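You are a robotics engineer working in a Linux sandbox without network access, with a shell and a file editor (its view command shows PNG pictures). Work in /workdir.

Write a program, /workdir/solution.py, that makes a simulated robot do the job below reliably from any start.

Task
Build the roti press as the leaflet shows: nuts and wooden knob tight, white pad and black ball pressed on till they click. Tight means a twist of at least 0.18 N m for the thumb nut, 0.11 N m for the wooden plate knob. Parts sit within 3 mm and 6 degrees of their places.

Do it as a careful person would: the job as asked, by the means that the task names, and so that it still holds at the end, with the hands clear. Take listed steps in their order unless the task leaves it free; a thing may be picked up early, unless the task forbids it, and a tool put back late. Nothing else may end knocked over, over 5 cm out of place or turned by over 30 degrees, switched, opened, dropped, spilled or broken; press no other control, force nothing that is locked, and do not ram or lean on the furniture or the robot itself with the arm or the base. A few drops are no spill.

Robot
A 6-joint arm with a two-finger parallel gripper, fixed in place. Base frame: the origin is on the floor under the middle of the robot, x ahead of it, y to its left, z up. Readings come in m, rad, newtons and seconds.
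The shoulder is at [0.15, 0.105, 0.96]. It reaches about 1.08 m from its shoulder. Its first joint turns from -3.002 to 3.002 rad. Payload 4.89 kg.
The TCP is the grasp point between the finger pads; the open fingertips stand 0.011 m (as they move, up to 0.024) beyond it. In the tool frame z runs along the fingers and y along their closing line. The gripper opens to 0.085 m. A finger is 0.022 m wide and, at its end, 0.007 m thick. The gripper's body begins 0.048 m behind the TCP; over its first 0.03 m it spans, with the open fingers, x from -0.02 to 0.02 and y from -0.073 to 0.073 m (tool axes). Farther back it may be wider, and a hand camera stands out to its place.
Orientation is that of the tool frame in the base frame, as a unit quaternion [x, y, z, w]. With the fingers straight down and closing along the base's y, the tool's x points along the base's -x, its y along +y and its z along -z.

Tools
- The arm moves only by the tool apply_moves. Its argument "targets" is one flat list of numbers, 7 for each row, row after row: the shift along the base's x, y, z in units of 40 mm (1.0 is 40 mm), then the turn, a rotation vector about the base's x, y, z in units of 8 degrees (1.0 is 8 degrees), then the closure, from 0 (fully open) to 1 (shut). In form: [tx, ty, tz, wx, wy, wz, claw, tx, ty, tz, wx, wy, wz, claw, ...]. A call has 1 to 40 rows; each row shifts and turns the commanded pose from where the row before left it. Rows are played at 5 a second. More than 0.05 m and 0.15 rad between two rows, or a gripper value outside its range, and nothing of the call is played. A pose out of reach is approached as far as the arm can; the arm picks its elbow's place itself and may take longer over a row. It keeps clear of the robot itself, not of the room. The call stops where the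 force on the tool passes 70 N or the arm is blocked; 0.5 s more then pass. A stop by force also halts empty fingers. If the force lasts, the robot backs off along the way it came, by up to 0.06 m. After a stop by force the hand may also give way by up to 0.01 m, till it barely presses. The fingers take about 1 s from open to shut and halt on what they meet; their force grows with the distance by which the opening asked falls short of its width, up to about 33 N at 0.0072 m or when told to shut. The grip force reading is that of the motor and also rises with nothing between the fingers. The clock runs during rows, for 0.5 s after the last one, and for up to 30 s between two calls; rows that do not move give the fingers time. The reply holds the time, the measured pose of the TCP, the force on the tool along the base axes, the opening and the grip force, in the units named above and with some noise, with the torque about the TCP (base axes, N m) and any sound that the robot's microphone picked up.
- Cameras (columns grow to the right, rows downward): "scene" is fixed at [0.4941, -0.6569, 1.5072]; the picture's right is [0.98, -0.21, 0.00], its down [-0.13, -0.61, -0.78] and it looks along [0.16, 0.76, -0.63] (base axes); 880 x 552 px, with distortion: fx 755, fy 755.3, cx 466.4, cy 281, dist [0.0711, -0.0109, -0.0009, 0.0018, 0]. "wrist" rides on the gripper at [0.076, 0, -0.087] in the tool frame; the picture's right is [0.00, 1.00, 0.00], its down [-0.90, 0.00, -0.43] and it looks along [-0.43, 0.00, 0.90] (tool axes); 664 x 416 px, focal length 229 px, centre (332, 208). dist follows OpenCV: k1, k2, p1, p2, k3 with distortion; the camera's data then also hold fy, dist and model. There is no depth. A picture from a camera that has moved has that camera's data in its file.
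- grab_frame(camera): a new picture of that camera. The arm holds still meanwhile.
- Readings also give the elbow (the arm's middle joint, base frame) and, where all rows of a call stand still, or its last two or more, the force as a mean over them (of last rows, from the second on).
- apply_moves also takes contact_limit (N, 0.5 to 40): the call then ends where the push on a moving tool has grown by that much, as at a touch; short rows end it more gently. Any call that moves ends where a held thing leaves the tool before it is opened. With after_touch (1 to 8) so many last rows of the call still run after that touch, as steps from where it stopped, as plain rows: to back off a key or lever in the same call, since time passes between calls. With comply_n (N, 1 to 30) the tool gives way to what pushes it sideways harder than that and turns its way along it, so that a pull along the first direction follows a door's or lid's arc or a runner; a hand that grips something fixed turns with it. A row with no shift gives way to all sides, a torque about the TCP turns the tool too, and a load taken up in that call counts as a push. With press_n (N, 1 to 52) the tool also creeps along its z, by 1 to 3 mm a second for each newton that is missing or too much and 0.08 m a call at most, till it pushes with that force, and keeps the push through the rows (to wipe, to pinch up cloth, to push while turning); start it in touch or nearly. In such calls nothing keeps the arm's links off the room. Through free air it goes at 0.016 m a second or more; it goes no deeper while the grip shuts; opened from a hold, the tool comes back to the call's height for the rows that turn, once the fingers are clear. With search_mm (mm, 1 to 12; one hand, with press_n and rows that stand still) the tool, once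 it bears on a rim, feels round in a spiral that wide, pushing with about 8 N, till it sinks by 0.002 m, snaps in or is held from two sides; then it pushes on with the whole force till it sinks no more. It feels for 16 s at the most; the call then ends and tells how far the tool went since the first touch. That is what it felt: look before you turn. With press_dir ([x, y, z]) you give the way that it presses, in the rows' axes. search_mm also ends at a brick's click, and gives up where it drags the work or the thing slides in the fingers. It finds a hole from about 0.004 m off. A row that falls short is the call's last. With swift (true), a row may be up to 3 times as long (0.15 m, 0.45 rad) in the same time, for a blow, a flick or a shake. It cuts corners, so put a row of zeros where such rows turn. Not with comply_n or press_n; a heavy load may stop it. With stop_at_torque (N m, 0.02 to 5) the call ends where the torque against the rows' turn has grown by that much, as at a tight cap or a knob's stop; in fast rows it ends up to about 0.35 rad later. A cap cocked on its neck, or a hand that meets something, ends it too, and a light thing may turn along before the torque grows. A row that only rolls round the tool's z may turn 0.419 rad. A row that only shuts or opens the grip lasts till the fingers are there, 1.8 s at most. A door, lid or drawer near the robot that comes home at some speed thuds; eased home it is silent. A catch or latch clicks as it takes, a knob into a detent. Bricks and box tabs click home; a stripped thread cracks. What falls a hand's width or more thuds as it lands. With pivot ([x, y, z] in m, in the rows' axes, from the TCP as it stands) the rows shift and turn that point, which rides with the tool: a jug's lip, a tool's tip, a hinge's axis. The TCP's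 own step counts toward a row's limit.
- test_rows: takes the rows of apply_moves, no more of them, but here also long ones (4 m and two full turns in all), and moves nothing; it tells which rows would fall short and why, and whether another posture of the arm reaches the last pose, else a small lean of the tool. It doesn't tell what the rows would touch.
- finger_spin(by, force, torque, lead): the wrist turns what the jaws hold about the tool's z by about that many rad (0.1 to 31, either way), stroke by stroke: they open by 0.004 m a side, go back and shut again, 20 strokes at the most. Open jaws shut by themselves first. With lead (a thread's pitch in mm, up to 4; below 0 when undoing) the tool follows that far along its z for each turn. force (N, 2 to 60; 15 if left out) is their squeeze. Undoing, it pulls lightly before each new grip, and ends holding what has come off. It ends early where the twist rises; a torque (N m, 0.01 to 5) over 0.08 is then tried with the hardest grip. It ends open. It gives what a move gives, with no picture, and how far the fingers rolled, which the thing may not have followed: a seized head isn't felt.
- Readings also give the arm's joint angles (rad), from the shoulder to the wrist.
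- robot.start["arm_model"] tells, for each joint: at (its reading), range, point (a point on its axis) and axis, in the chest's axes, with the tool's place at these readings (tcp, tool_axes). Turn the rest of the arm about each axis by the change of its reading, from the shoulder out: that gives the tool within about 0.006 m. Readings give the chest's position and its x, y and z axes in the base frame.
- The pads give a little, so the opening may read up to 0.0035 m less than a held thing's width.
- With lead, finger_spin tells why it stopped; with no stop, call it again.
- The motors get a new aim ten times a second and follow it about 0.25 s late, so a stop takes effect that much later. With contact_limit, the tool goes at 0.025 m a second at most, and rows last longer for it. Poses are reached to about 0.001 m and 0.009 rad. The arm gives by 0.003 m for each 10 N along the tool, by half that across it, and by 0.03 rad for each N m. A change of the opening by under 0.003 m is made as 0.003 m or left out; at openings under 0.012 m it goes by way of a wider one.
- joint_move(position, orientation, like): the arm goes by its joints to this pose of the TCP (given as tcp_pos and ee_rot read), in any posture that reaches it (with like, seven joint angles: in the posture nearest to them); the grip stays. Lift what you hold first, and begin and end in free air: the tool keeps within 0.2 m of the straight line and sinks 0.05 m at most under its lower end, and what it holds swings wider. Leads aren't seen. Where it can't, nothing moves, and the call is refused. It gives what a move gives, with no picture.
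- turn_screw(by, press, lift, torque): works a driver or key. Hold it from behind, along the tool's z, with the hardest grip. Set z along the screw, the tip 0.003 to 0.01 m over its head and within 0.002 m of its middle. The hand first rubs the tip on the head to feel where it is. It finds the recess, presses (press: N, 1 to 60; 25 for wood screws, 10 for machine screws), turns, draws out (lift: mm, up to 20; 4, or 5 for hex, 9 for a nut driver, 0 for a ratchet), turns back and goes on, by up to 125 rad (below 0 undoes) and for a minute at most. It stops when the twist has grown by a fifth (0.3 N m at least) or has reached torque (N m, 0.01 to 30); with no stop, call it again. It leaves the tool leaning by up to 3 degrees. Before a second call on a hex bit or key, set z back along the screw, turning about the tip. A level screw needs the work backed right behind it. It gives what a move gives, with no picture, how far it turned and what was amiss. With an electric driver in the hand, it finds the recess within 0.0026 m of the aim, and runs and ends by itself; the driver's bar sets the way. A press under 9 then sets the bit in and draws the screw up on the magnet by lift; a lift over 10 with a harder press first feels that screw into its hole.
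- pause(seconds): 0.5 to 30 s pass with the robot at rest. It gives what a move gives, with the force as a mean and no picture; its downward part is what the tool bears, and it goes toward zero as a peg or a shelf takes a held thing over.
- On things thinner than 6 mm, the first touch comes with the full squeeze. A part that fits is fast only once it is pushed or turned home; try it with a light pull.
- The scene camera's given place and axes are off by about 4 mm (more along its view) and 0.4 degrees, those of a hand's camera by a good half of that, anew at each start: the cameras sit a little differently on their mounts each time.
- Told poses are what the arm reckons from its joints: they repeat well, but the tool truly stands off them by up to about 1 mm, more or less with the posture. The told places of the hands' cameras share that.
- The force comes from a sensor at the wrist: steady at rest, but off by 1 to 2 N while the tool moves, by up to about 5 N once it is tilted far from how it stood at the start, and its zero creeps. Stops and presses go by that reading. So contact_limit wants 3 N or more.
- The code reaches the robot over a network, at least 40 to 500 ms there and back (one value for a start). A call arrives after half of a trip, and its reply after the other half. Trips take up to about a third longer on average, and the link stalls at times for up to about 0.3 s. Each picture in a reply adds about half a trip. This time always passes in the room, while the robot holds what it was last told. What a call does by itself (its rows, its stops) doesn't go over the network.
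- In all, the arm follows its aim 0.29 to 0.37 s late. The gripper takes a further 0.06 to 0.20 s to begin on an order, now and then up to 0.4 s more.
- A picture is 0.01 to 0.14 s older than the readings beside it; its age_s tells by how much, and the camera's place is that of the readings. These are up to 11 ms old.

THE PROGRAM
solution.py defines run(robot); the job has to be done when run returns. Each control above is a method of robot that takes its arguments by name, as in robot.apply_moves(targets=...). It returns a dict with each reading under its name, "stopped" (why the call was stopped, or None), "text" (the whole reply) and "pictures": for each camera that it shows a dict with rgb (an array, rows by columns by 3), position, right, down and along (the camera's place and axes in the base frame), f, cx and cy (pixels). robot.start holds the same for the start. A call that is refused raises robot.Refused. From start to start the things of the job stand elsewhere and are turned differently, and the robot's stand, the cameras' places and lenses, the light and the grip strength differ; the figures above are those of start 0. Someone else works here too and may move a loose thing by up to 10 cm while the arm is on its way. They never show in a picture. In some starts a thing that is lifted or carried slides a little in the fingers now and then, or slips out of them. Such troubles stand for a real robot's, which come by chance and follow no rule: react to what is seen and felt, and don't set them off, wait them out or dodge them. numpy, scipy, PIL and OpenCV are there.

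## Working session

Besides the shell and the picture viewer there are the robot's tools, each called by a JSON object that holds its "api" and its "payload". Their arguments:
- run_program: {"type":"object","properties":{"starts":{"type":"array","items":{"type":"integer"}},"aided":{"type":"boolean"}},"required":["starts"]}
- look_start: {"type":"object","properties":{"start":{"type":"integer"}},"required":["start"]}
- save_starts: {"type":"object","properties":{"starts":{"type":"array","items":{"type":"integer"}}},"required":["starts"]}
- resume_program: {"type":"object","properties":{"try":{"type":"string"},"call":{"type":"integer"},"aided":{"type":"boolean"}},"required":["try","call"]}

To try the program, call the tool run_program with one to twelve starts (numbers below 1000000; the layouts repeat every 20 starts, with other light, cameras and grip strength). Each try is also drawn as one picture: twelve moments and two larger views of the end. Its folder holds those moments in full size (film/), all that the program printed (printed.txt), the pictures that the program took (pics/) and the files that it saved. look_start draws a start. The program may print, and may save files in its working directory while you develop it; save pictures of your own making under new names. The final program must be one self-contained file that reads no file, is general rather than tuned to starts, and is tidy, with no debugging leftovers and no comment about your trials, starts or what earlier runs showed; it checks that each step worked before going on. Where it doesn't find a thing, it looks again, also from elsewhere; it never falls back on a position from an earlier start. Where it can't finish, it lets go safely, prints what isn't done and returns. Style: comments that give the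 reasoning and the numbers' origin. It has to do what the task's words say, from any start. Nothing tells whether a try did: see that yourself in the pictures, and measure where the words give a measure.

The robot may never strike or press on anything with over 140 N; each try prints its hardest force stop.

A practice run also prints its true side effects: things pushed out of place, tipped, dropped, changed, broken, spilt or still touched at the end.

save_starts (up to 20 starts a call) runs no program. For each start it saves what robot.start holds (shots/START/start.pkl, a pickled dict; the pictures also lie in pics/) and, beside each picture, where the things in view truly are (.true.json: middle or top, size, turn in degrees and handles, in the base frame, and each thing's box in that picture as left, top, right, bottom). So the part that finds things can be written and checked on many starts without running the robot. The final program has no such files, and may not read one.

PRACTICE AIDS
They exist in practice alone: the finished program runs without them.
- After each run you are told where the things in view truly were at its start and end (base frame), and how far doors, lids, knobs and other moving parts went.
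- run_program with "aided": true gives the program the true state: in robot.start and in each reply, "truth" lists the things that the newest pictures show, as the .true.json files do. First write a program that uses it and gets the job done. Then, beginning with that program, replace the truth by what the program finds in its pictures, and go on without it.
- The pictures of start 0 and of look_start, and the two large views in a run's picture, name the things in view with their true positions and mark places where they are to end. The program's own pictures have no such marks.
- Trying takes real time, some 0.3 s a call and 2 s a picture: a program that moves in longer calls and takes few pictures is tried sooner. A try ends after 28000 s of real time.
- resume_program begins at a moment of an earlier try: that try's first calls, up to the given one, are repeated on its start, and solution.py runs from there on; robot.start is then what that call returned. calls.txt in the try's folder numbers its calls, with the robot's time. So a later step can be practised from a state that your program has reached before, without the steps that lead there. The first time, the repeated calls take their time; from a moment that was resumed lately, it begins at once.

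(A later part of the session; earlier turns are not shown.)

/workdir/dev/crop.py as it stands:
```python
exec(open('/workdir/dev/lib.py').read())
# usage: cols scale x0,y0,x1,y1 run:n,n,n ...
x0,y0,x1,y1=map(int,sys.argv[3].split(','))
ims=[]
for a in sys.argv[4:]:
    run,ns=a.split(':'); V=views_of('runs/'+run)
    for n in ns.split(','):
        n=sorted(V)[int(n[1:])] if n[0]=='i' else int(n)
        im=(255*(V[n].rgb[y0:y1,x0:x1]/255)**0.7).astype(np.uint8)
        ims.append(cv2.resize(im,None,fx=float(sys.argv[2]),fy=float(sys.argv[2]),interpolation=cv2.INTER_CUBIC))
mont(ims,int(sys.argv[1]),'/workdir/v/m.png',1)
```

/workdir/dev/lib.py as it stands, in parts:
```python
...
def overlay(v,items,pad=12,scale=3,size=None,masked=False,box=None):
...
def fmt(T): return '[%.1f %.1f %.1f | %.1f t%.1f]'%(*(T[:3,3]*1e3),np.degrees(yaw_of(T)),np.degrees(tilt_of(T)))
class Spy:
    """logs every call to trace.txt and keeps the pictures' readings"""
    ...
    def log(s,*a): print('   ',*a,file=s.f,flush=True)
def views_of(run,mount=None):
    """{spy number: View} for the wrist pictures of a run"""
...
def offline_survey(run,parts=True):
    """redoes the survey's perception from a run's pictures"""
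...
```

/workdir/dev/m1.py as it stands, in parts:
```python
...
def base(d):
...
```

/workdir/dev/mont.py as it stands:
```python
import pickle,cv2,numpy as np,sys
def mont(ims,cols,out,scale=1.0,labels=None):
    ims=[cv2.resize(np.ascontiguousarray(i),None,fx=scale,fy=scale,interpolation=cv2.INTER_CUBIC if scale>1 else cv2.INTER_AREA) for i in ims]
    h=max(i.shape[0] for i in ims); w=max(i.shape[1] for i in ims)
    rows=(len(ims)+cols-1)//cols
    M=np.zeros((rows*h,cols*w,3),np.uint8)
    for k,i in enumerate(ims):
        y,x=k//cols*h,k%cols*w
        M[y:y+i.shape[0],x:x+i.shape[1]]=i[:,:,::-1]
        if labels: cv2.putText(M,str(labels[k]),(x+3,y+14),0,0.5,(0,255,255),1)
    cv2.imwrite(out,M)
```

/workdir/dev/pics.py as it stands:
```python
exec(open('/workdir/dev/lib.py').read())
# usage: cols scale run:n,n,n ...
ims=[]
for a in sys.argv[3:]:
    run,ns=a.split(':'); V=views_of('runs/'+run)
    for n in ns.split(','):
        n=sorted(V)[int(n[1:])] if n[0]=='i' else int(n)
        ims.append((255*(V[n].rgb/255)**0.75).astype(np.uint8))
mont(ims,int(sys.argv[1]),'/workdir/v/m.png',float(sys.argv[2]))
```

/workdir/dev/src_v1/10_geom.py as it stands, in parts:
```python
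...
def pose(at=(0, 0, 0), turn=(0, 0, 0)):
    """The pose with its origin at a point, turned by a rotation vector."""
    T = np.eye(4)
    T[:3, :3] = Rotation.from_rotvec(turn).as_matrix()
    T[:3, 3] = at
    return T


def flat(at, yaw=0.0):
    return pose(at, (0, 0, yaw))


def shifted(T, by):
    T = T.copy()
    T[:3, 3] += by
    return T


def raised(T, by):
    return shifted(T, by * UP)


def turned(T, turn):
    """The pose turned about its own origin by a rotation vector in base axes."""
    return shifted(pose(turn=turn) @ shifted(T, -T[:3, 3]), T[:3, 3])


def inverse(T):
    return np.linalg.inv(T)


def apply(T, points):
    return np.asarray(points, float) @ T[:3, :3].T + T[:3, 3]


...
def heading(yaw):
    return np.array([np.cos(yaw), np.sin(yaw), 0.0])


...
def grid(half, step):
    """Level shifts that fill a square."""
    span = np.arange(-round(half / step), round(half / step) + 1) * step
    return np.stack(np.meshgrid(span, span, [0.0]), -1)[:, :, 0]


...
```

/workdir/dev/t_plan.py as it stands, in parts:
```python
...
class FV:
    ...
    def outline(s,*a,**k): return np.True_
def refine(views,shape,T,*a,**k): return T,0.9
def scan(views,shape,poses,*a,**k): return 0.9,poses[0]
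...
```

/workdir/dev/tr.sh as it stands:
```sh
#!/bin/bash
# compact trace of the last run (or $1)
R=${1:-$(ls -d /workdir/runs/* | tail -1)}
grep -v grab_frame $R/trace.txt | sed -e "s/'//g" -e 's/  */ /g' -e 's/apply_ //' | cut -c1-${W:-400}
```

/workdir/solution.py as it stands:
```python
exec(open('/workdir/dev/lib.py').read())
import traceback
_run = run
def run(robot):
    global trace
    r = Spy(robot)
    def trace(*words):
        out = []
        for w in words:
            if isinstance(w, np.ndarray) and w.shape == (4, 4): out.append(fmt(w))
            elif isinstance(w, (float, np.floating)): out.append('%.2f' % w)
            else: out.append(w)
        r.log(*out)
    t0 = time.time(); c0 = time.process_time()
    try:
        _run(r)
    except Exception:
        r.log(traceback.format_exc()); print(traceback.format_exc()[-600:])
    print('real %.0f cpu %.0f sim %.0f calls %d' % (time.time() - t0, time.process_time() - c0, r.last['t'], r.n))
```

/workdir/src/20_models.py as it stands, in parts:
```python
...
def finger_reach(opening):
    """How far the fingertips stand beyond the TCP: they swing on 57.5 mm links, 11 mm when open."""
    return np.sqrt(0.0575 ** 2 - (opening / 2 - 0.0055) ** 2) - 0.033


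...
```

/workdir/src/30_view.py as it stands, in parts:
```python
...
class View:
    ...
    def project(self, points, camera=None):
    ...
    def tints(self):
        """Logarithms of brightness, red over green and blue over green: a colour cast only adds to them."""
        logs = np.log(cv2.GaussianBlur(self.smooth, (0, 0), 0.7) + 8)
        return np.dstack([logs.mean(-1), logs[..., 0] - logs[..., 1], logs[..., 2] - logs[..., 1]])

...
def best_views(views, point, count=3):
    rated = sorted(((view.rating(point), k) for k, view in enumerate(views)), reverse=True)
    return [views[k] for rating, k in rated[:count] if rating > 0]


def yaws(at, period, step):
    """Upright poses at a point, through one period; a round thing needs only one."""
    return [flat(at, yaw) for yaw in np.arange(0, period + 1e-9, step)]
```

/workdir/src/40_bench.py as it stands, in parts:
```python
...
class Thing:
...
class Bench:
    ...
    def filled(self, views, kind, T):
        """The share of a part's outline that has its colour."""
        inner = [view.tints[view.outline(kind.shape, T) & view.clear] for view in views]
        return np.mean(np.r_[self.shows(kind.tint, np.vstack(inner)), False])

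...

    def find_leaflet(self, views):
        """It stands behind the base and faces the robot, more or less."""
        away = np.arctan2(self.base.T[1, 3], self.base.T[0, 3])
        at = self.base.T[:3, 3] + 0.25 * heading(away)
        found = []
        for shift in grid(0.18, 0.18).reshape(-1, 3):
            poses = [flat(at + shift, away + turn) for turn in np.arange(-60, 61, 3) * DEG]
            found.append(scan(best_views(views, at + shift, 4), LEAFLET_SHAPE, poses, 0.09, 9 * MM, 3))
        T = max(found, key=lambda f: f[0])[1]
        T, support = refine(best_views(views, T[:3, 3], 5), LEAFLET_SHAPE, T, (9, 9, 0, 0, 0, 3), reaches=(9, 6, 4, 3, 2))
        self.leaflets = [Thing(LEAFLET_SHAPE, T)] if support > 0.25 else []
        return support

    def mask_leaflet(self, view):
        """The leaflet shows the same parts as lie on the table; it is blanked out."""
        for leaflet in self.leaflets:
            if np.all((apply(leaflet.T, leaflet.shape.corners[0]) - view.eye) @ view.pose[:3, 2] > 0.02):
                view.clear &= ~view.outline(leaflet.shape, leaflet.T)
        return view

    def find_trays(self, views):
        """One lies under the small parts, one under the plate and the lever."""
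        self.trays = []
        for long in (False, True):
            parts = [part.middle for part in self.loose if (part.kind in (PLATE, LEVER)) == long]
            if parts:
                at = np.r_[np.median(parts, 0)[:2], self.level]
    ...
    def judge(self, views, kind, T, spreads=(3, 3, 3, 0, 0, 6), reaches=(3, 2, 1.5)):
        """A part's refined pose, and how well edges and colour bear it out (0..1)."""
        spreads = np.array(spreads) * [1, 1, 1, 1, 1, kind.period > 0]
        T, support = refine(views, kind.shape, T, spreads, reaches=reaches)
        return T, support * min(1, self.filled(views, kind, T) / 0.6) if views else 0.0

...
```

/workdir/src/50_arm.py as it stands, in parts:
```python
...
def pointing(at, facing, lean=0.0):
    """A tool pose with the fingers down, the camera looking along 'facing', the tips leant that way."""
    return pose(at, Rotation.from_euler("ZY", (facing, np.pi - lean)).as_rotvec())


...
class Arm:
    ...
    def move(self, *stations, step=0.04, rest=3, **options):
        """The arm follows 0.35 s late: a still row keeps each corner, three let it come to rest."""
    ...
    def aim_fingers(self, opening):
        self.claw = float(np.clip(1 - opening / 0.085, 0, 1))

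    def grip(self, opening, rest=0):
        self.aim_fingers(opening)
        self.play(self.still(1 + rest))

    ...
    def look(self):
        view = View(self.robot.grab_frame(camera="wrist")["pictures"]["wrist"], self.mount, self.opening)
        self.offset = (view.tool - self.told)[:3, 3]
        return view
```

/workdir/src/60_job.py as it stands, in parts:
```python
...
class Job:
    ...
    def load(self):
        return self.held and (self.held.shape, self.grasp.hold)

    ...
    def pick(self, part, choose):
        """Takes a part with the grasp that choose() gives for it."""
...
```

```bash
cd /workdir && grep stock runs/011_start3/trace.txt | head -2; grep stock runs/011_start7/trace.txt | head -2;  W=250 dev/tr.sh runs/011_start3 | grep -B6 -A16 'touch \[0.16'; python3 - <<'E'
import json,glob
for s in (3,7):
    seen={}
    for f in glob.glob(f'/workdir/shots/{s}/pics/*.true.json'):
        d=json.load(open(f))
        for t in (d if isinstance(d,list) else d['things']): seen[(t['name'],str(t.get('middle')))]=t
    for t in seen.values():
        if 'block' in t['name'] or 'leaf' in t['name']: print(s,t)
E
```

```text
    stock lever:0.77 upper plate:0.70 tall block:0.44 missing []
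    stock lever:0.77 tall block:0.44 missing []
    stock upper plate:0.79 lever:0.69 tall block:0.46 missing []
    stock lever:0.69 tall block:0.46 missing []
 in hand [-0. -0. 0.01] 1.00 was 0.74
 base [644.7 331.2 740.1 | -38.5 t0.0] 1.00
 carrier [-0.7 0.7 44.5 | -0.4 t0.0] 0.73
 local [ 0.21 -0.2 0. ] 0.74
#284 {d: 6:[-59.06 46.79 -30.61]/[-0.01 0.03 -0.28]/c1.00} t674 [644.1 331.6 843.9] F [ 0.56 0.42 -0.62] M [-0.03 0.12 0. ] w23.2/31
#285 {contact_limit: 4, d: 1:[ 0.44 0.19 -22.51]/[-0.01 0.03 0.3 ]/c1.00} t676 [644.6 332.3 832.3] F [ 0.2 -0.4 -0.8] M [ 0.05 0.05 -0.01] w23.2/31 stopped in row 1: the force on the tool changed by as much as was asked; the commanded pose now lies o
 touch [0.16 0.55 7.91]
 in hand [-0.01 -0.01 0.58] 0.72 was 0.74
#287 {press_n: 10, search_mm: 3, d: 5:[0. 0. 0.]/[0. 0. 0.]/c1.00} t684 [641.6 330.2 825.8] F [-0.3 -0.04 6.89] M [ 0.04 0.07 -0.01] w23.2/32 the tool went since the first touch: [-0.003, -0.002, 0.0003] stopped in row 5: it sank and bears again, or 
 search [-2.22 -1.91 1.61]
#288 {d: 1:[0. 0. 0.]/[0. 0. 0.]/c0.62} t685 [641.5 330.3 825.6] F [ 0.78 0.05 -0.31] M [ 0. 0.07 -0.02] w31.9/0
#289 {d: 5:[ 0. 0. 34.5]/[0. 0. 0.]/c0.62} t687 [641.5 330.4 860.1] F [ 0.05 -0.15 -0.5 ] M [ 0. 0.03 -0.01] w31.9/0
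#290 {d: 1:[0. 0. 0.]/[0. 0. 0.]/c1.00} t689 [641.5 330.4 860. ] F [ 0.28 -0.03 -0.69] M [ 0. 0.05 -0.01] w0.0/25
#291 {d: 2:[ 0.3 0.14 -14.03]/[-0.23 1.06 0. ]/c1.00} t690 [641.5 330.2 845.9] F [ 0.5 -0.3 -0.2] M [0.05 0.08 0. ] w0.0/25
#292 {contact_limit: 4, d: 1:[ 0.3 0.34 -13.93]/[-0.03 0.25 0. ]/c1.00} t692 [641.7 330.3 837.8] F [0.5 0.3 0.9] M [-0.06 0.05 0.01] w0.0/22 stopped in row 1: the force on the tool changed by as much as was asked; the commanded pose now lies on the r
 on top [-0.1 -0.24 -0.17]
#293 {press_n: 14, d: 8:[0. 0. 0.]/[0. 0. 0.]/c1.00} t694 [642. 330.7 836.5] F [-2.81 -0.98 12.57] M [-0.11 0.11 0. ] w0.0/21 heard: snap
 pressed 14 [ 0.2 0.16 -1.47]
#294 {d: 4:[ 0. 0. 30.]/[0. 0. 0.]/c1.00} t696 [641.5 330.4 859.7] F [ 0.6 0.2 -0.8] M [-0.01 0.07 -0.01] w0.0/24
#295 {d: 2:[0. 0. 0.]/[0. 0. 0.]/c0.58} t698 [641.5 330.4 859.8] F [ 0.4 0.15 -0.87] M [-0.03 0.08 -0.01] w36.1/0
 placed [-0.33 -2.34 0. ] -0.00 0.71
 === step 9 tall block
#297 {d: 19:[272.89 -60.46 -8.46]/[-0.19 -0.36 85.48]/c0.25} t703 [914.3 269.7 851.8] F [ 0.87 0.16 -0.4 ] M [-0.02 0.1 0.01] w63.8/0
3 {'name': 'low bearing block', 'centre': [0.87, 0.112, 0.754], 'size': [0.052, 0.02, 0.021], 'yaw': 166.0, 'tilt': 0, 'foot_top_z': [0.744, 0.765], 'box': [642, 269, 680, 291]}
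3 {'name': 'tall bearing block', 'centre': [0.966, 0.237, 0.764], 'size': [0.052, 0.02, 0.049], 'yaw': 165.0, 'tilt': 0, 'foot_top_z': [0.74, 0.789], 'box': [652, 173, 694, 201]}
7 {'name': 'low bearing block', 'centre': [0.806, -0.092, 0.754], 'size': [0.052, 0.02, 0.021], 'yaw': -46.0, 'tilt': 0, 'foot_top_z': [0.744, 0.765], 'box': [595, 315, 625, 343]}
7 {'name': 'tall bearing block', 'centre': [0.894, 0.065, 0.764], 'size': [0.052, 0.02, 0.049], 'yaw': 118.0, 'tilt': 0, 'foot_top_z': [0.74, 0.789], 'box': [629, 227, 660, 263]}
```

```bash
cd /workdir && grep -n -A3 'step 10 tall' runs/011_start3/trace.txt | head -12 | cut -c1-100; grep -B2 'overhead tall block \[997' runs/011_start3/trace.txt | cut -c1-100
```

```text
442:    === step 10 tall block
443-#313 apply_ {'d': '12:[150.24  -6.81 -12.04]/[-0.05  0.1  -2.77]/c0.47'} t730 [911.3 294.6 851.3
444-#314 grab_frame {'camera': 'wrist'}
445-    overhead tall block [856.9 249.6 743.6 | 46.1 t0.0] 0.00 [-8.21  7.87  0.  ]
--
447:    === step 10 tall block
448-#315 apply_ {'d': '11:[  20.46 -103.56   81.61]/[ -0.2   -0.27 -31.96]/c0.00'} t734 [931.9 191.6
449-#316 grab_frame {'camera': 'wrist'}
450-#317 apply_ {'d': '6:[-62.04  52.26   0.5 ]/[ 0.03 -0.23 -0.31]/c0.00'} t736 [869.2 243.7 933.3]
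--
459:    === step 10 tall block
460-#323 apply_ {'d': '17:[  68.68 -112.03  107.08]/[ 10.44 -12.63 -65.26]/c0.00'} t751 [998.5 158.3
#321 apply_ {'d': '11:[ 36.88 -51.32 -85.47]/[ 0.15 -0.21 58.63]/c0.25'} t746 [929.6 269.7 847.2] F 
#322 grab_frame {'camera': 'wrist'}
    overhead tall block [997.0 227.6 740.4 | 164.5 t0.0] 0.25 [ 0.18 -0.29  0.  ]
```

```bash
cd /workdir && python3 dev/pics.py 2 1.0 011_start3:316,318,320,322
```

```text
(no output)
```

View /workdir/v/m.png

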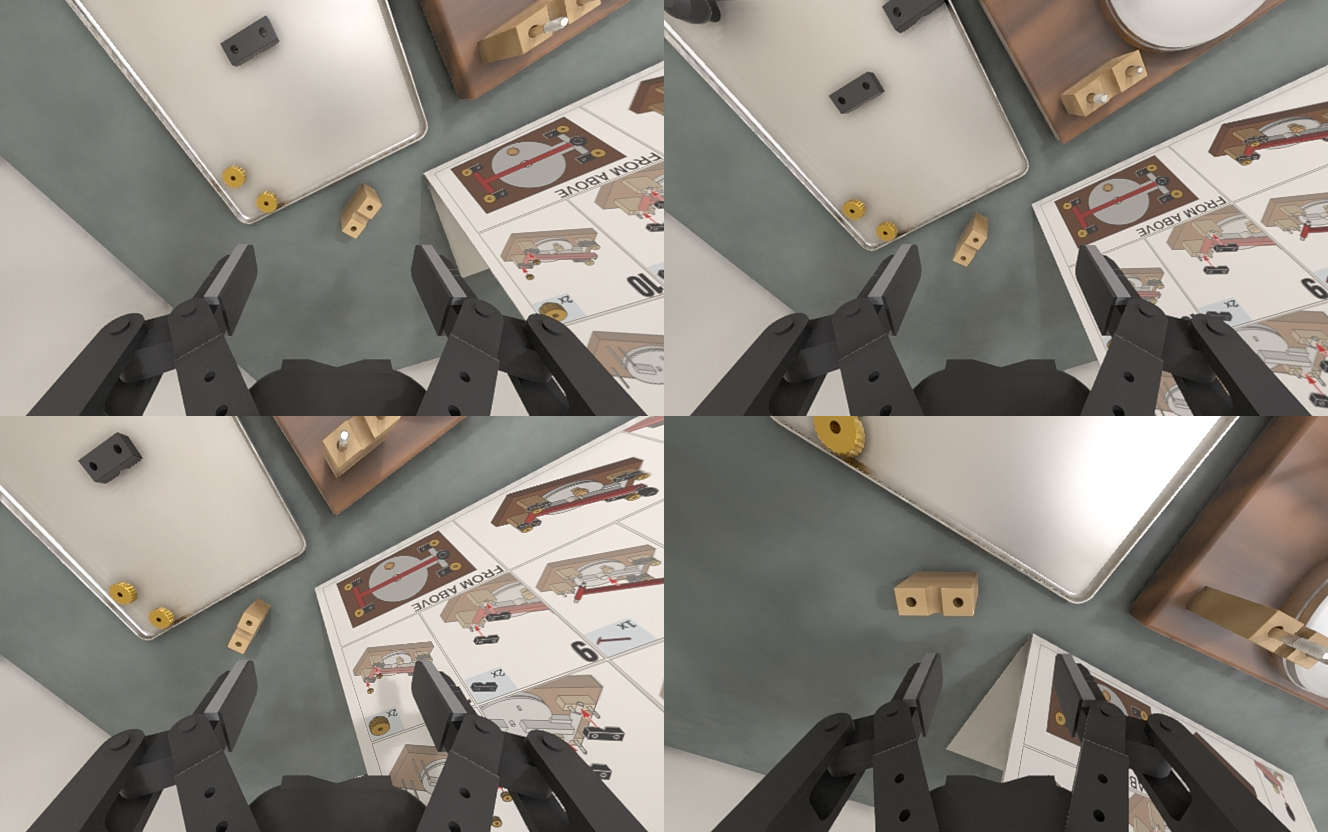

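```bash
cd /workdir && cat > dev/t_tall.py <<'E'
exec(open('/workdir/dev/lib.py').read())
for run,tp in (('011_start3',(0.966,0.237,165)),('011_start7',None)):
    b,views,M=offline_survey('runs/'+run)
    print(run,fmt(b.leaflets[0].T))
    for p in b.loose:
        if p.kind in(TALL,LOW): print(p.kind.name,fmt(p.T),'%.2f'%p.score)
    if tp:
        T=flat((tp[0],tp[1],0.74),tp[2]*DEG); vs=best_views(views,T[:3,3])
        print('true',b.judge(vs,TALL,T)[1],b.filled(vs,TALL,T),scan(vs,TALL.shape,yaws(T[:3,3],np.pi,10*DEG),0.016,2*MM)[0])
        for v in vs:
            m=v.outline(TALL.shape,T)&v.clear; print(m.sum(),np.percentile(v.tints[m]-b.white,[10,50,90],axis=0).T)
        mont([overlay(v,[(TALL.shape,T)],pad=30,size=(400,400),masked=True) for v in vs],3,'/workdir/v/m.png',1)
E
python3 dev/t_tall.py; grep -i "tall" runs/011_start7/printed.txt
```

```text
011_start3 [820.3 388.2 740.1 | 44.7 t0.0]
tall block [866.2 218.6 743.6 | 136.2 t0.0] 0.95
low block [870.5 111.1 743.2 | 166.5 t0.0] 0.94
low block [822.1 174.8 743.6 | 132.0 t0.0] 0.92
tall block [889.0 219.0 743.1 | 45.3 t0.0] 0.54
true 0.968894672564122 0.7578027465667915 0.8409659909161404
415 [[-1.18 -0.82 -0.56]
 [ 0.12  0.2   0.24]
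 [-0.43 -0.35 -0.24]]
484 [[-1.41 -1.   -0.5 ]
 [ 0.12  0.22  0.24]
 [-0.42 -0.38 -0.23]]
702 [[-1.49 -1.15 -0.58]
 [ 0.13  0.23  0.25]
 [-0.42 -0.4  -0.24]]
011_start7 [741.7 191.0 740.3 | 46.6 t0.0]
low block [806.2 -91.6 744.3 | 133.8 t0.0] 0.97
low block [751.2 -36.2 744.2 | 131.8 t0.0] 0.94
tall block [742.1 77.6 740.3 | 58.9 t0.0] 0.93
tall block [751.2 -36.7 740.5 | 131.5 t0.0] 0.46
not fitted: wooden knob, white pad, tall block, tall block, lever, cap, cap, thumb nut, thumb nut, black ball
```

View /workdir/v/m.png

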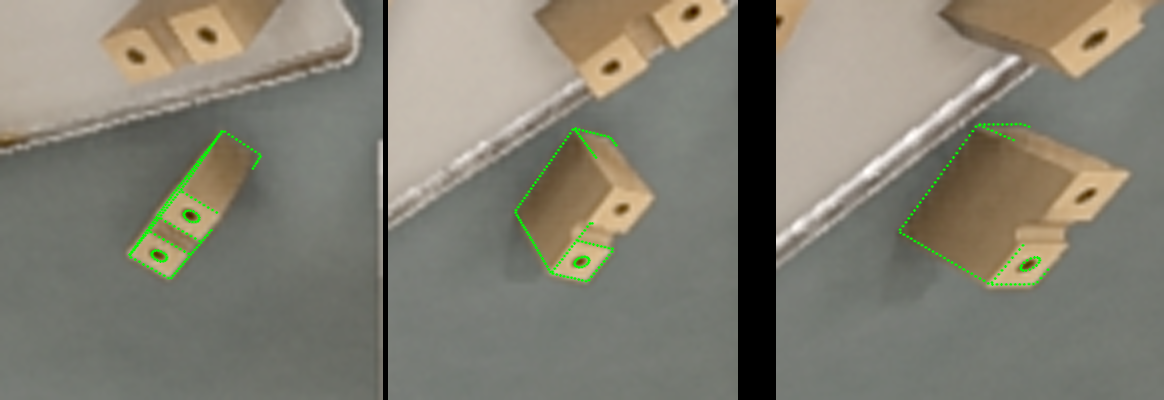

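```bash
cd /workdir && python3 - <<'E'
import json,glob
for s in range(20):
    seen={}
    for f in glob.glob(f'/workdir/shots/{s}/pics/*.true.json'):
        d=json.load(open(f))
        for t in (d if isinstance(d,list) else d['things']): seen[t['name']]=t
    for t in seen.values():
        if 'leaf' in t['name']: print(s,{k:v for k,v in t.items() if k not in('box','name')}, seen['roti press base']['centre'], seen['roti press base']['yaw'])
E
cat > dev/t_leaf.py <<'E'
exec(open('/workdir/dev/lib.py').read())
ims=[]
for run in sys.argv[1:]:
    b,views,M=offline_survey('runs/'+run,False)
    if not b.leaflets: print(run,'none'); continue
    T=b.leaflets[0].T
    print(run,fmt(T),'mid',apply(T,(0.075,0,0.128)))
    for v in best_views(views,apply(T,(0.075,0,0.128)),1)+[views[2],views[9]]:
        ims.append(overlay(v,[(LEAFLET_SHAPE,T)],box=(0,0,664,416),scale=0.7))
mont(ims,3,'/workdir/v/m.png',1)
E
python3 dev/t_leaf.py 011_start3 011_start7 011_start5 011_start8
```

```text
011_start3 [820.3 388.2 740.1 | 44.7 t0.0] mid [0.87 0.44 0.87]
011_start7 [741.7 191.0 740.3 | 46.6 t0.0] mid [0.79 0.25 0.87]
011_start5 [662.8 525.0 740.5 | 52.8 t0.0] mid [0.71 0.58 0.87]Traceback (most recent call last):
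  File "/workdir/dev/t_leaf.py", line 8, in <module>
    for v in best_views(views,apply(T,(0.075,0,0.128)),1)+[views[2],views[9]]:
                                                                    ~~~~~^^^
IndexError: list index out of range
```

View /workdir/v/m.png

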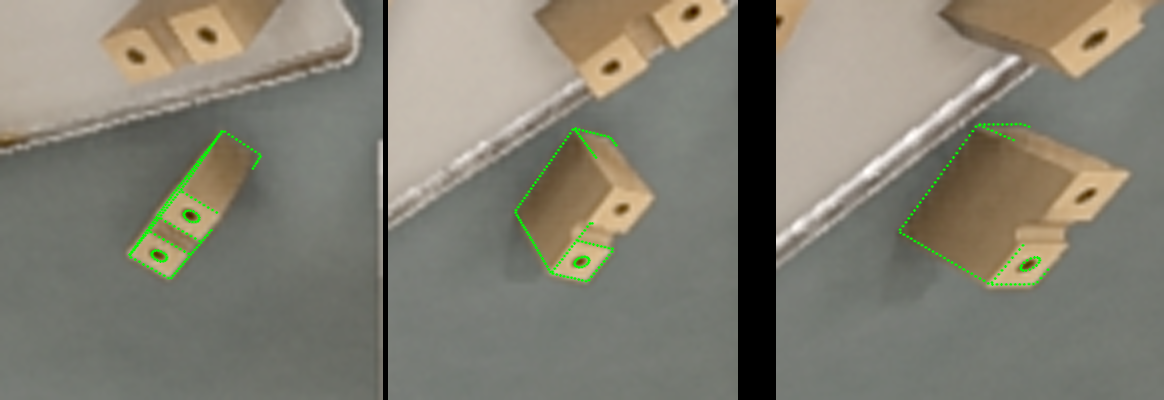

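```bash
cd /workdir && ls shots/3 shots/3/pics; python3 - <<'E'
import json,glob
for s in range(20):
    seen={}
    for f in glob.glob(f'/workdir/shots/{s}/**/*.true.json',recursive=True):
        d=json.load(open(f))
        for t in (d if isinstance(d,list) else d['things']): seen[t['name']]=t
    if s==0: print(list(seen))
    for t in seen.values():
        if 'leaf' in t['name']: print(s,{k:v for k,v in t.items() if k not in('box','name')}, seen['roti press base']['centre'], seen['roti press base']['yaw'])
E
sed -i 's/views\[9\]/views[-2]/' dev/t_leaf.py; python3 dev/t_leaf.py 011_start3 011_start7 011_start5 011_start8; grep -h leaflet runs/009*/trace.txt runs/01*/trace.txt | tr -d '\n'
```

```text
shots/3:
pics
start.pkl

shots/3/pics:
000_scene.json
000_scene.png
000_scene.true.json
000_wrist.json
000_wrist.png
000_wrist.true.json
['roti press base', 'upper press plate', 'press lever', 'low bearing block', 'bearing cap', 'tall bearing block', 'thumb nut', 'pressure pad']
011_start3 [820.3 388.2 740.1 | 44.7 t0.0] mid [0.87 0.44 0.87]
011_start7 [741.7 191.0 740.3 | 46.6 t0.0] mid [0.79 0.25 0.87]
011_start5 [662.8 525.0 740.5 | 52.8 t0.0] mid [0.71 0.58 0.87]
011_start8 [623.5 415.0 740.2 | 57.3 t0.0] mid [0.66 0.48 0.87]
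    leaflet 0.94    leaflet 0.96    leaflet 0.84    leaflet 0.84    leaflet 0.78    leaflet 0.73    leaflet 0.46    leaflet 0.44    leaflet 0.32    leaflet 0.29    leaflet 0.36    leaflet 0.38    leaflet 0.45    leaflet 0.44    leaflet 0.30    leaflet 0.33    bench.find_parts([bench.mask_leaflet(view) for view in views], self.missing(), around, half)    leaflet 0.82    leaflet 0.82    leaflet 0.36    leaflet 0.37    leaflet 0.40    leaflet 0.40    leaflet 0.31    leaflet 0.33
```

View /workdir/v/m.png

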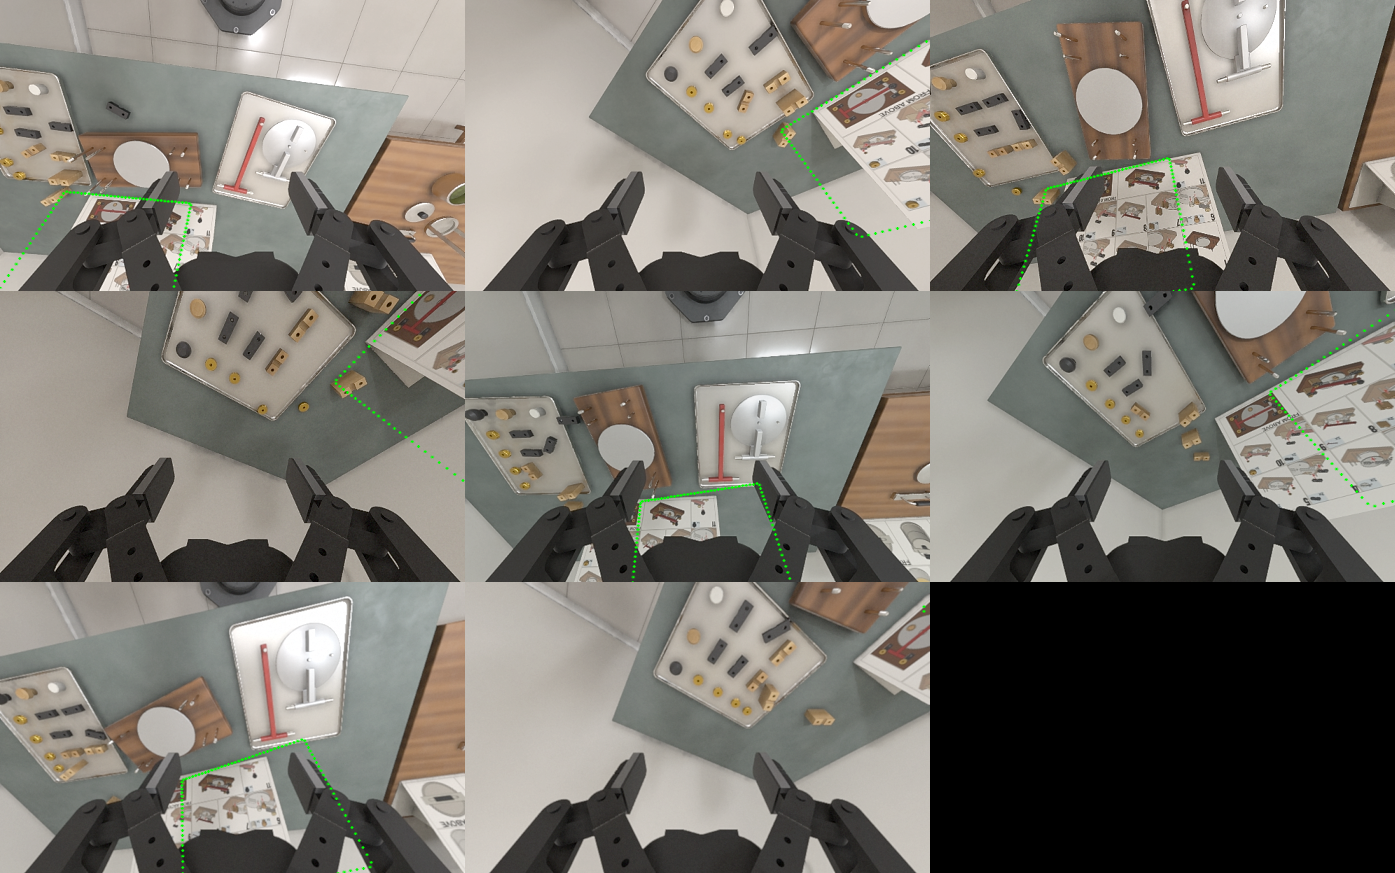

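```bash
cd /workdir && python3 - <<'E'
import re
p='src/40_bench.py'; s=open(p).read()
a=s.index('    def find_leaflet'); b=s.index('    def mask_leaflet')
s=s[:a]+'''    def find_leaflet(self, views):
        """It stands behind the base and faces the robot, more or less.

        Print has edges everywhere, so the search goes by the step from the dark table to the white paper.
        """
        away = np.arctan2(self.base.T[1, 3], self.base.T[0, 3])
        spots = (self.base.T[:3, 3] + 0.25 * heading(away) + grid(0.26, 0.012)).reshape(-1, 3)
        border = ([(0, y, 1, 0) for y in np.linspace(-0.195, 0.195, 14)]
                  + [(up, side * 0.21, 0, -side) for up in np.linspace(0.015, 0.2, 8) for side in (1, -1)])
        on_sheet = np.array([(0.5, 0, 0.866), (0, 1, 0)])   # up its slope and along its foot
        pairs = np.array([(np.array(border)[:, :2] + inwards * np.array(border)[:, 2:]) @ on_sheet for inwards in (0.01, -0.01)])
        found = []
        for yaw in away + np.arange(-60, 61, 4) * DEG:
            points, score = apply(flat(0, yaw), pairs)[:, :, None] + spots, 0
            for view in views:
                pixels = view.project(points)
                inner, outer = view.pick(view.tints[..., 0], pixels)
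                score = score + np.sum(np.clip(inner - outer, -0.5, 0.5) * view.pick(view.clear, pixels).all(0), 0)
            found.append((score.max(), flat(spots[score.argmax()], yaw)))
        found.sort(key=lambda f: -f[0])
        T, support = max((refine(views, LEAFLET_SHAPE, T, (9, 9, 0, 0, 0, 3), reaches=(9, 6, 4, 3, 2))
                          for _, T in found[:3]), key=lambda f: f[1])
        self.leaflets = [Thing(LEAFLET_SHAPE, T)] if support > 0.25 else []
        return support

'''+s[b:]
open(p,'w').write(s)
E
cat > dev/t_leaf.py <<'E'
exec(open('/workdir/dev/lib.py').read())
ims=[]
for run in sys.argv[1:]:
    b,views,M=offline_survey('runs/'+run,False)
    V=views_of('runs/'+run,M); fan=[V[n] for n in sorted(V)[:4]]
    t=time.time(); q=b.find_leaflet(fan); t=time.time()-t
    if not b.leaflets: print(run,'none'); continue
    T=b.leaflets[0].T
    print(run,fmt(T),'mid',apply(T,(0.075,0,0.128))*1e3,'%.2f %.1fs'%(q,t), 'rel', fmt(inverse(flat(b.base.T[:3,3],np.arctan2(b.base.T[1,3],b.base.T[0,3])))@T))
    ims.append(overlay(views[5],[(LEAFLET_SHAPE,T)],box=(0,0,664,416),scale=0.5))
mont(ims,4,'/workdir/v/m.png',1)
E
python3 dev/t_leaf.py 011_start3 011_start7 011_start5 011_start8 009_start{0,1,2,6} 008_start{0,1,2,3,5,6}
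```

```text
011_start3 [757.6 451.9 740.1 | 44.8 t0.0] mid [810.79 504.72 868.09] 0.82 0.8s rel [155.6 55.5 0.0 | 17.6 t0.0]
011_start7 [671.7 251.7 740.3 | 43.4 t0.0] mid [726.15 303.25 868.26] 0.87 0.9s rel [178.8 82.5 0.0 | 29.5 t0.0]
011_start5 [779.1 435.1 740.5 | 44.9 t0.0] mid [832.18 488.04 868.55] 0.84 0.9s rel [194.1 122.3 0.0 | 23.6 t0.0]
011_start8 [720.9 343.8 740.2 | 50.5 t0.0] mid [768.64 401.69 868.21] 0.87 0.8s rel [125.7 127.7 0.0 | 34.2 t0.0]
009_start0 [748.0 388.9 740.1 | 41.7 t0.0] mid [803.92 438.86 868.13] 0.84 0.8s rel [198.9 105.3 0.0 | 21.4 t0.0]
009_start1 [648.2 347.7 740.2 | 47.4 t0.0] mid [698.94 402.93 868.18] 0.85 0.8s rel [189.3 48.4 0.0 | 23.0 t0.0]
009_start2 [679.5 308.9 740.2 | 44.3 t0.0] mid [733.08 361.3  868.22] 0.78 0.8s rel [208.6 106.7 0.0 | 28.1 t0.0]
009_start6 [706.5 355.4 740.0 | 47.2 t0.0] mid [757.46 410.42 867.97] 0.89 0.8s rel [219.9 70.0 0.0 | 25.6 t0.0]Traceback (most recent call last):
  File "/workdir/dev/t_leaf.py", line 4, in <module>
    b,views,M=offline_survey('runs/'+run,False)
              ~~~~~~~~~~~~~~^^^^^^^^^^^^^^^^^^^
  File "<string>", line 54, in offline_survey
IndexError: list index out of range
```

View /workdir/v/m.png

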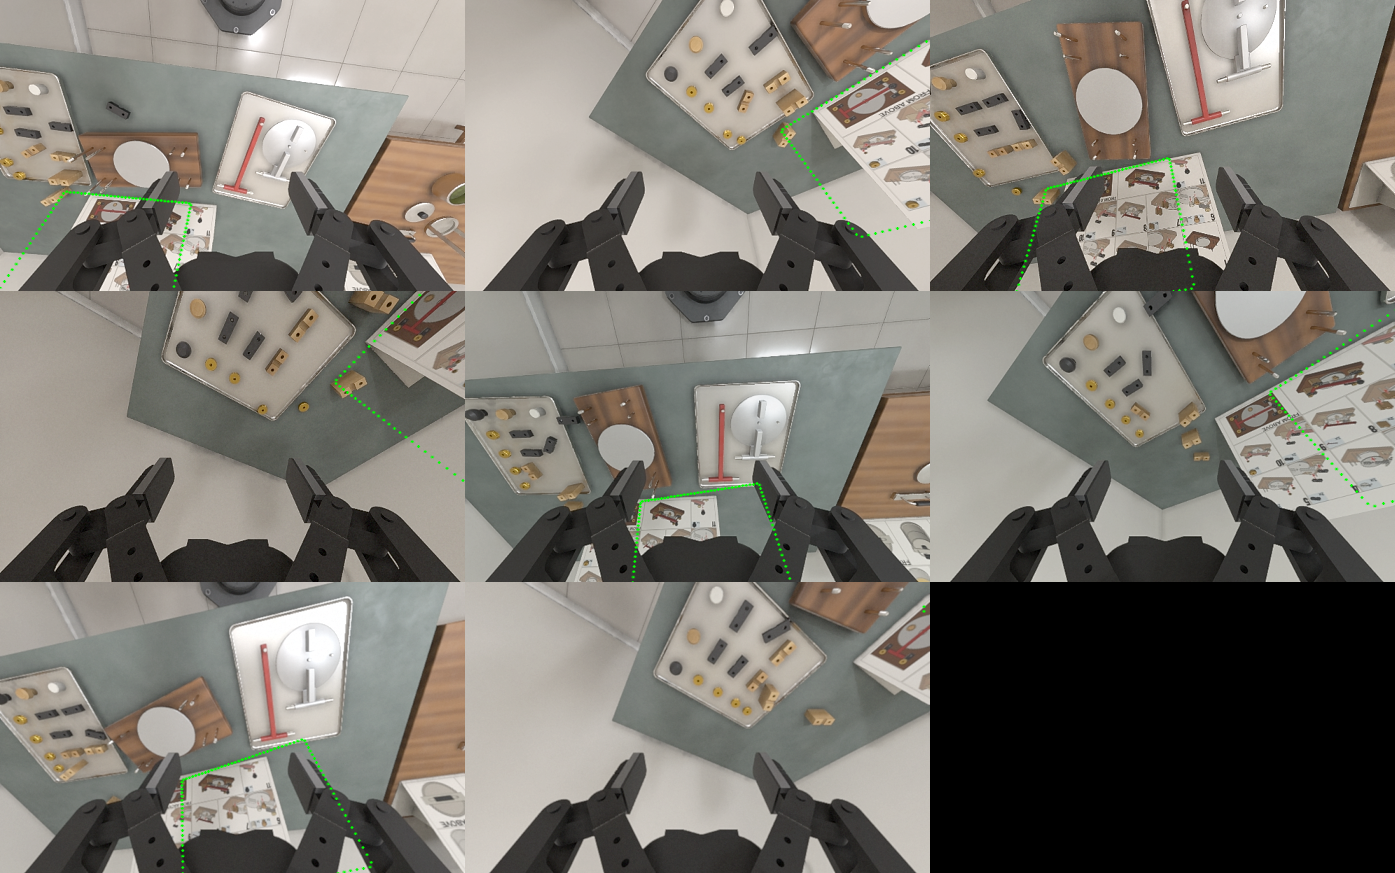

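```bash
cd /workdir && cat > dev/exp_jam.py <<'E'
exec(open('/workdir/dev/lib.py').read())
def run(robot):
    r=Spy(robot); arm=Arm(r); arm.look()
    def tr():
        arm.look()
        for t in r.truth or []:
            if 'tray' in t['name'] or ('cap' in t['name'] and t['centre'][0]<0.72): r.log(t['name'],t['centre'],t['yaw'],t['tilt'])
    yaw=132.7*DEG; along=heading(yaw); C=np.array([0.6871,0.084,0.7462])
    tool=pointing(C+(0.003+finger_reach(0.052))*UP,yaw+np.pi/2)
    arm.aim_fingers(0.064)
    arm.move(raised(tool,0.2),raised(tool,0.025)); tr()
    arm.move(raised(tool,-0.008),rest=0,contact_limit=4)
    arm.move(raised(arm.tool,0.0015),rest=1)
    arm.grip(0,rest=2); tr()
    start=arm.tool
    tip=apply(start,(0,0,finger_reach(0.052)))-along*0.033
    axis=np.cross(along,UP)
    for a in (10,20,30,40):
        T=shifted(turned(shifted(start,0),axis*a*DEG),0)
        T=pose(tip)@pose(turn=axis*a*DEG)@pose(-tip)@start
        mid=pose(tip)@pose(turn=axis*(a-5)*DEG)@pose(-tip)@start
        arm.move(mid,T,rest=2); tr()
    arm.move(raised(arm.tool,0.012),rest=3); tr()
    arm.move(raised(arm.tool,0.015),rest=3); tr()
E
cp dev/exp_jam.py solution.py
```

```text
(no output)
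```

{"api": "run_program", "payload": {"starts": [5], "aided": true}}

```text
start 5: the program ran to its end; ended at 30 s after 19 calls; force stops 0; side effects: none; picture: runs/012_start5/film.png
truly, at the start (base frame, m): roti press base middle [0.644, 0.25, 0.792], turned 51.0 degrees; upper press plate middle [0.372, 0.49, 0.757], turned -136.0 degrees; press lever middle [0.477, 0.452, 0.757], turned 44.0 degrees; low bearing block middle [1.083, 0.287, 0.75], turned -80.0 degrees; bearing cap middle [0.8, 0.073, 0.75], turned 7.0 degrees; low bearing block middle [0.927, 0.065, 0.754], turned 56.0 degrees; bearing cap middle [0.817, -0.001, 0.75], turned -47.0 degrees; tall bearing block middle [0.908, 0.194, 0.768], turned -35.0 degrees; bearing cap middle [0.688, 0.083, 0.751], turned 132.0 degrees; tall bearing block middle [0.994, 0.224, 0.764], turned 129.0 degrees; bearing cap middle [0.863, 0.041, 0.75], turned -51.0 degrees; thumb nut middle [0.869, -0.059, 0.751], turned 132.0 degrees; thumb nut middle [0.915, -0.017, 0.751], turned 132.0 degrees; thumb nut middle [0.961, 0.025, 0.751], turned 132.0 degrees; thumb nut middle [1.007, 0.066, 0.751], turned 132.0 degrees; pressure pad middle [0.718, 0.015, 0.754], turned 132.0 degrees
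truly, at the end (base frame, m): roti press base middle [0.644, 0.25, 0.792], turned 51.0 degrees; upper press plate middle [0.372, 0.49, 0.757], turned -136.0 degrees; press lever middle [0.477, 0.452, 0.757], turned 44.0 degrees; low bearing block middle [1.083, 0.287, 0.75], turned -80.0 degrees; bearing cap middle [0.787, 0.085, 0.75], turned 5.0 degrees; low bearing block middle [0.914, 0.073, 0.754], turned 53.0 degrees; bearing cap middle [0.802, 0.011, 0.75], turned -49.0 degrees; tall bearing block middle [0.9, 0.203, 0.768], turned -37.0 degrees; bearing cap middle [0.676, 0.101, 0.751], turned 130.0 degrees; tall bearing block middle [0.994, 0.224, 0.764], turned 129.0 degrees; bearing cap middle [0.85, 0.05, 0.75], turned -53.0 degrees; thumb nut middle [0.899, -0.009, 0.751], turned 130.0 degrees; thumb nut middle [0.946, 0.031, 0.751], turned 130.0 degrees; thumb nut middle [0.994, 0.071, 0.751], turned 130.0 degrees; pressure pad middle [0.705, 0.03, 0.754], turned 130.0 degrees; wooden plate knob middle [0.754, -0.029, 0.759], turned 130.0 degrees
```

```bash
cd /workdir && W=230 dev/tr.sh runs/012_start5; python3 dev/crop.py 3 1.7 200,120,470,320 012_start5:i1,i2,i3,i4,i5,i6,i7,i8
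```

```text
#2 {d: 26:[ 357. -290.39 -303.62]/[ -0. -0. -137.41]/c0.25} t7 [687.8 83.3 794.2] F [ 0.22 0.09 -0.14] M [0. 0. 0.02] w64.5/0
 bearing cap [0.688, 0.083, 0.751] 132.0 0
#4 {contact_limit: 4, d: 1:[ 0.26 0.4 -32.32]/[ 0.21 0.08 -0.01]/c0.25} t10 [688.1 84. 762.4] F [-0.4 0.2 0.1] M [-0.03 -0.04 0.02] w64.5/0
#5 {d: 2:[0. 0. 1.5]/[0. 0. 0.]/c0.25} t11 [688.3 84. 763.4] F [-0.2 0.2 0. ] M [-0.03 -0.02 0. ] w64.5/0
#6 {d: 3:[0. 0. 0.]/[0. 0. 0.]/c1.00} t13 [688.4 84.1 765.1] F [-1.19 0.12 2.97] M [-0.02 -0.05 -0.01] w52.1/29
 bearing cap [0.688, 0.083, 0.751] 132.0 0
#8 {d: 5:[ 2.78 -3.01 5.42]/[ 7.35 6.78 -0. ]/c1.00} t16 [691.1 80.8 769.2] F [-1.44 1.19 0.32] M [-0.65 -0.6 -0.08] w52.7/30
 bearing cap [0.689, 0.082, 0.752] 132.0 1
#10 {d: 5:[ 3.25 -3.36 5.76]/[8.19 7.55 0.13]/c1.00} t19 [695.6 76.6 781.8] F [-2.7 0.3 11.8] M [ 0.13 0.01 -0.08] w0.0/16 stopped in row 4: the held thing left the tool; the commanded pose is now the measured one
 bearing cap [0.676, 0.101, 0.752] 130.0 0
#12 {d: 5:[ 3.06 -3.39 -2.93]/[5.92 5.58 0.2 ]/c1.00} t22 [698. 74.3 780.2] F [-4.6 3.78 14.82] M [ 0.15 0.08 -0.02] w0.0/16
 bearing cap [0.676, 0.101, 0.751] 130.0 1
#14 {d: 5:[ 4.58 -5.43 1.33]/[7.15 6.71 0.1 ]/c1.00} t24 [702.8 67.7 776.3] F [-0.17 0.27 1. ] M [-0.08 -0.02 -0.07] w0.0/16
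 bearing cap [0.676, 0.101, 0.751] 130.0 2
#16 {d: 4:[ 0. 0. 12.]/[0. 0. 0.]/c1.00} t27 [702.9 68.2 787.9] F [-0.03 0.41 0.74] M [-0.07 0. -0.05] w0.0/16
 bearing cap [0.676, 0.101, 0.751] 130.0 2
#18 {d: 4:[ 0. 0. 15.]/[0. 0. 0.]/c1.00} t29 [703. 67.8 803.5] F [0.06 0.38 0.97] M [-0.08 -0.01 -0.07] w0.0/16
 bearing cap [0.676, 0.101, 0.751] 130.0 2
```

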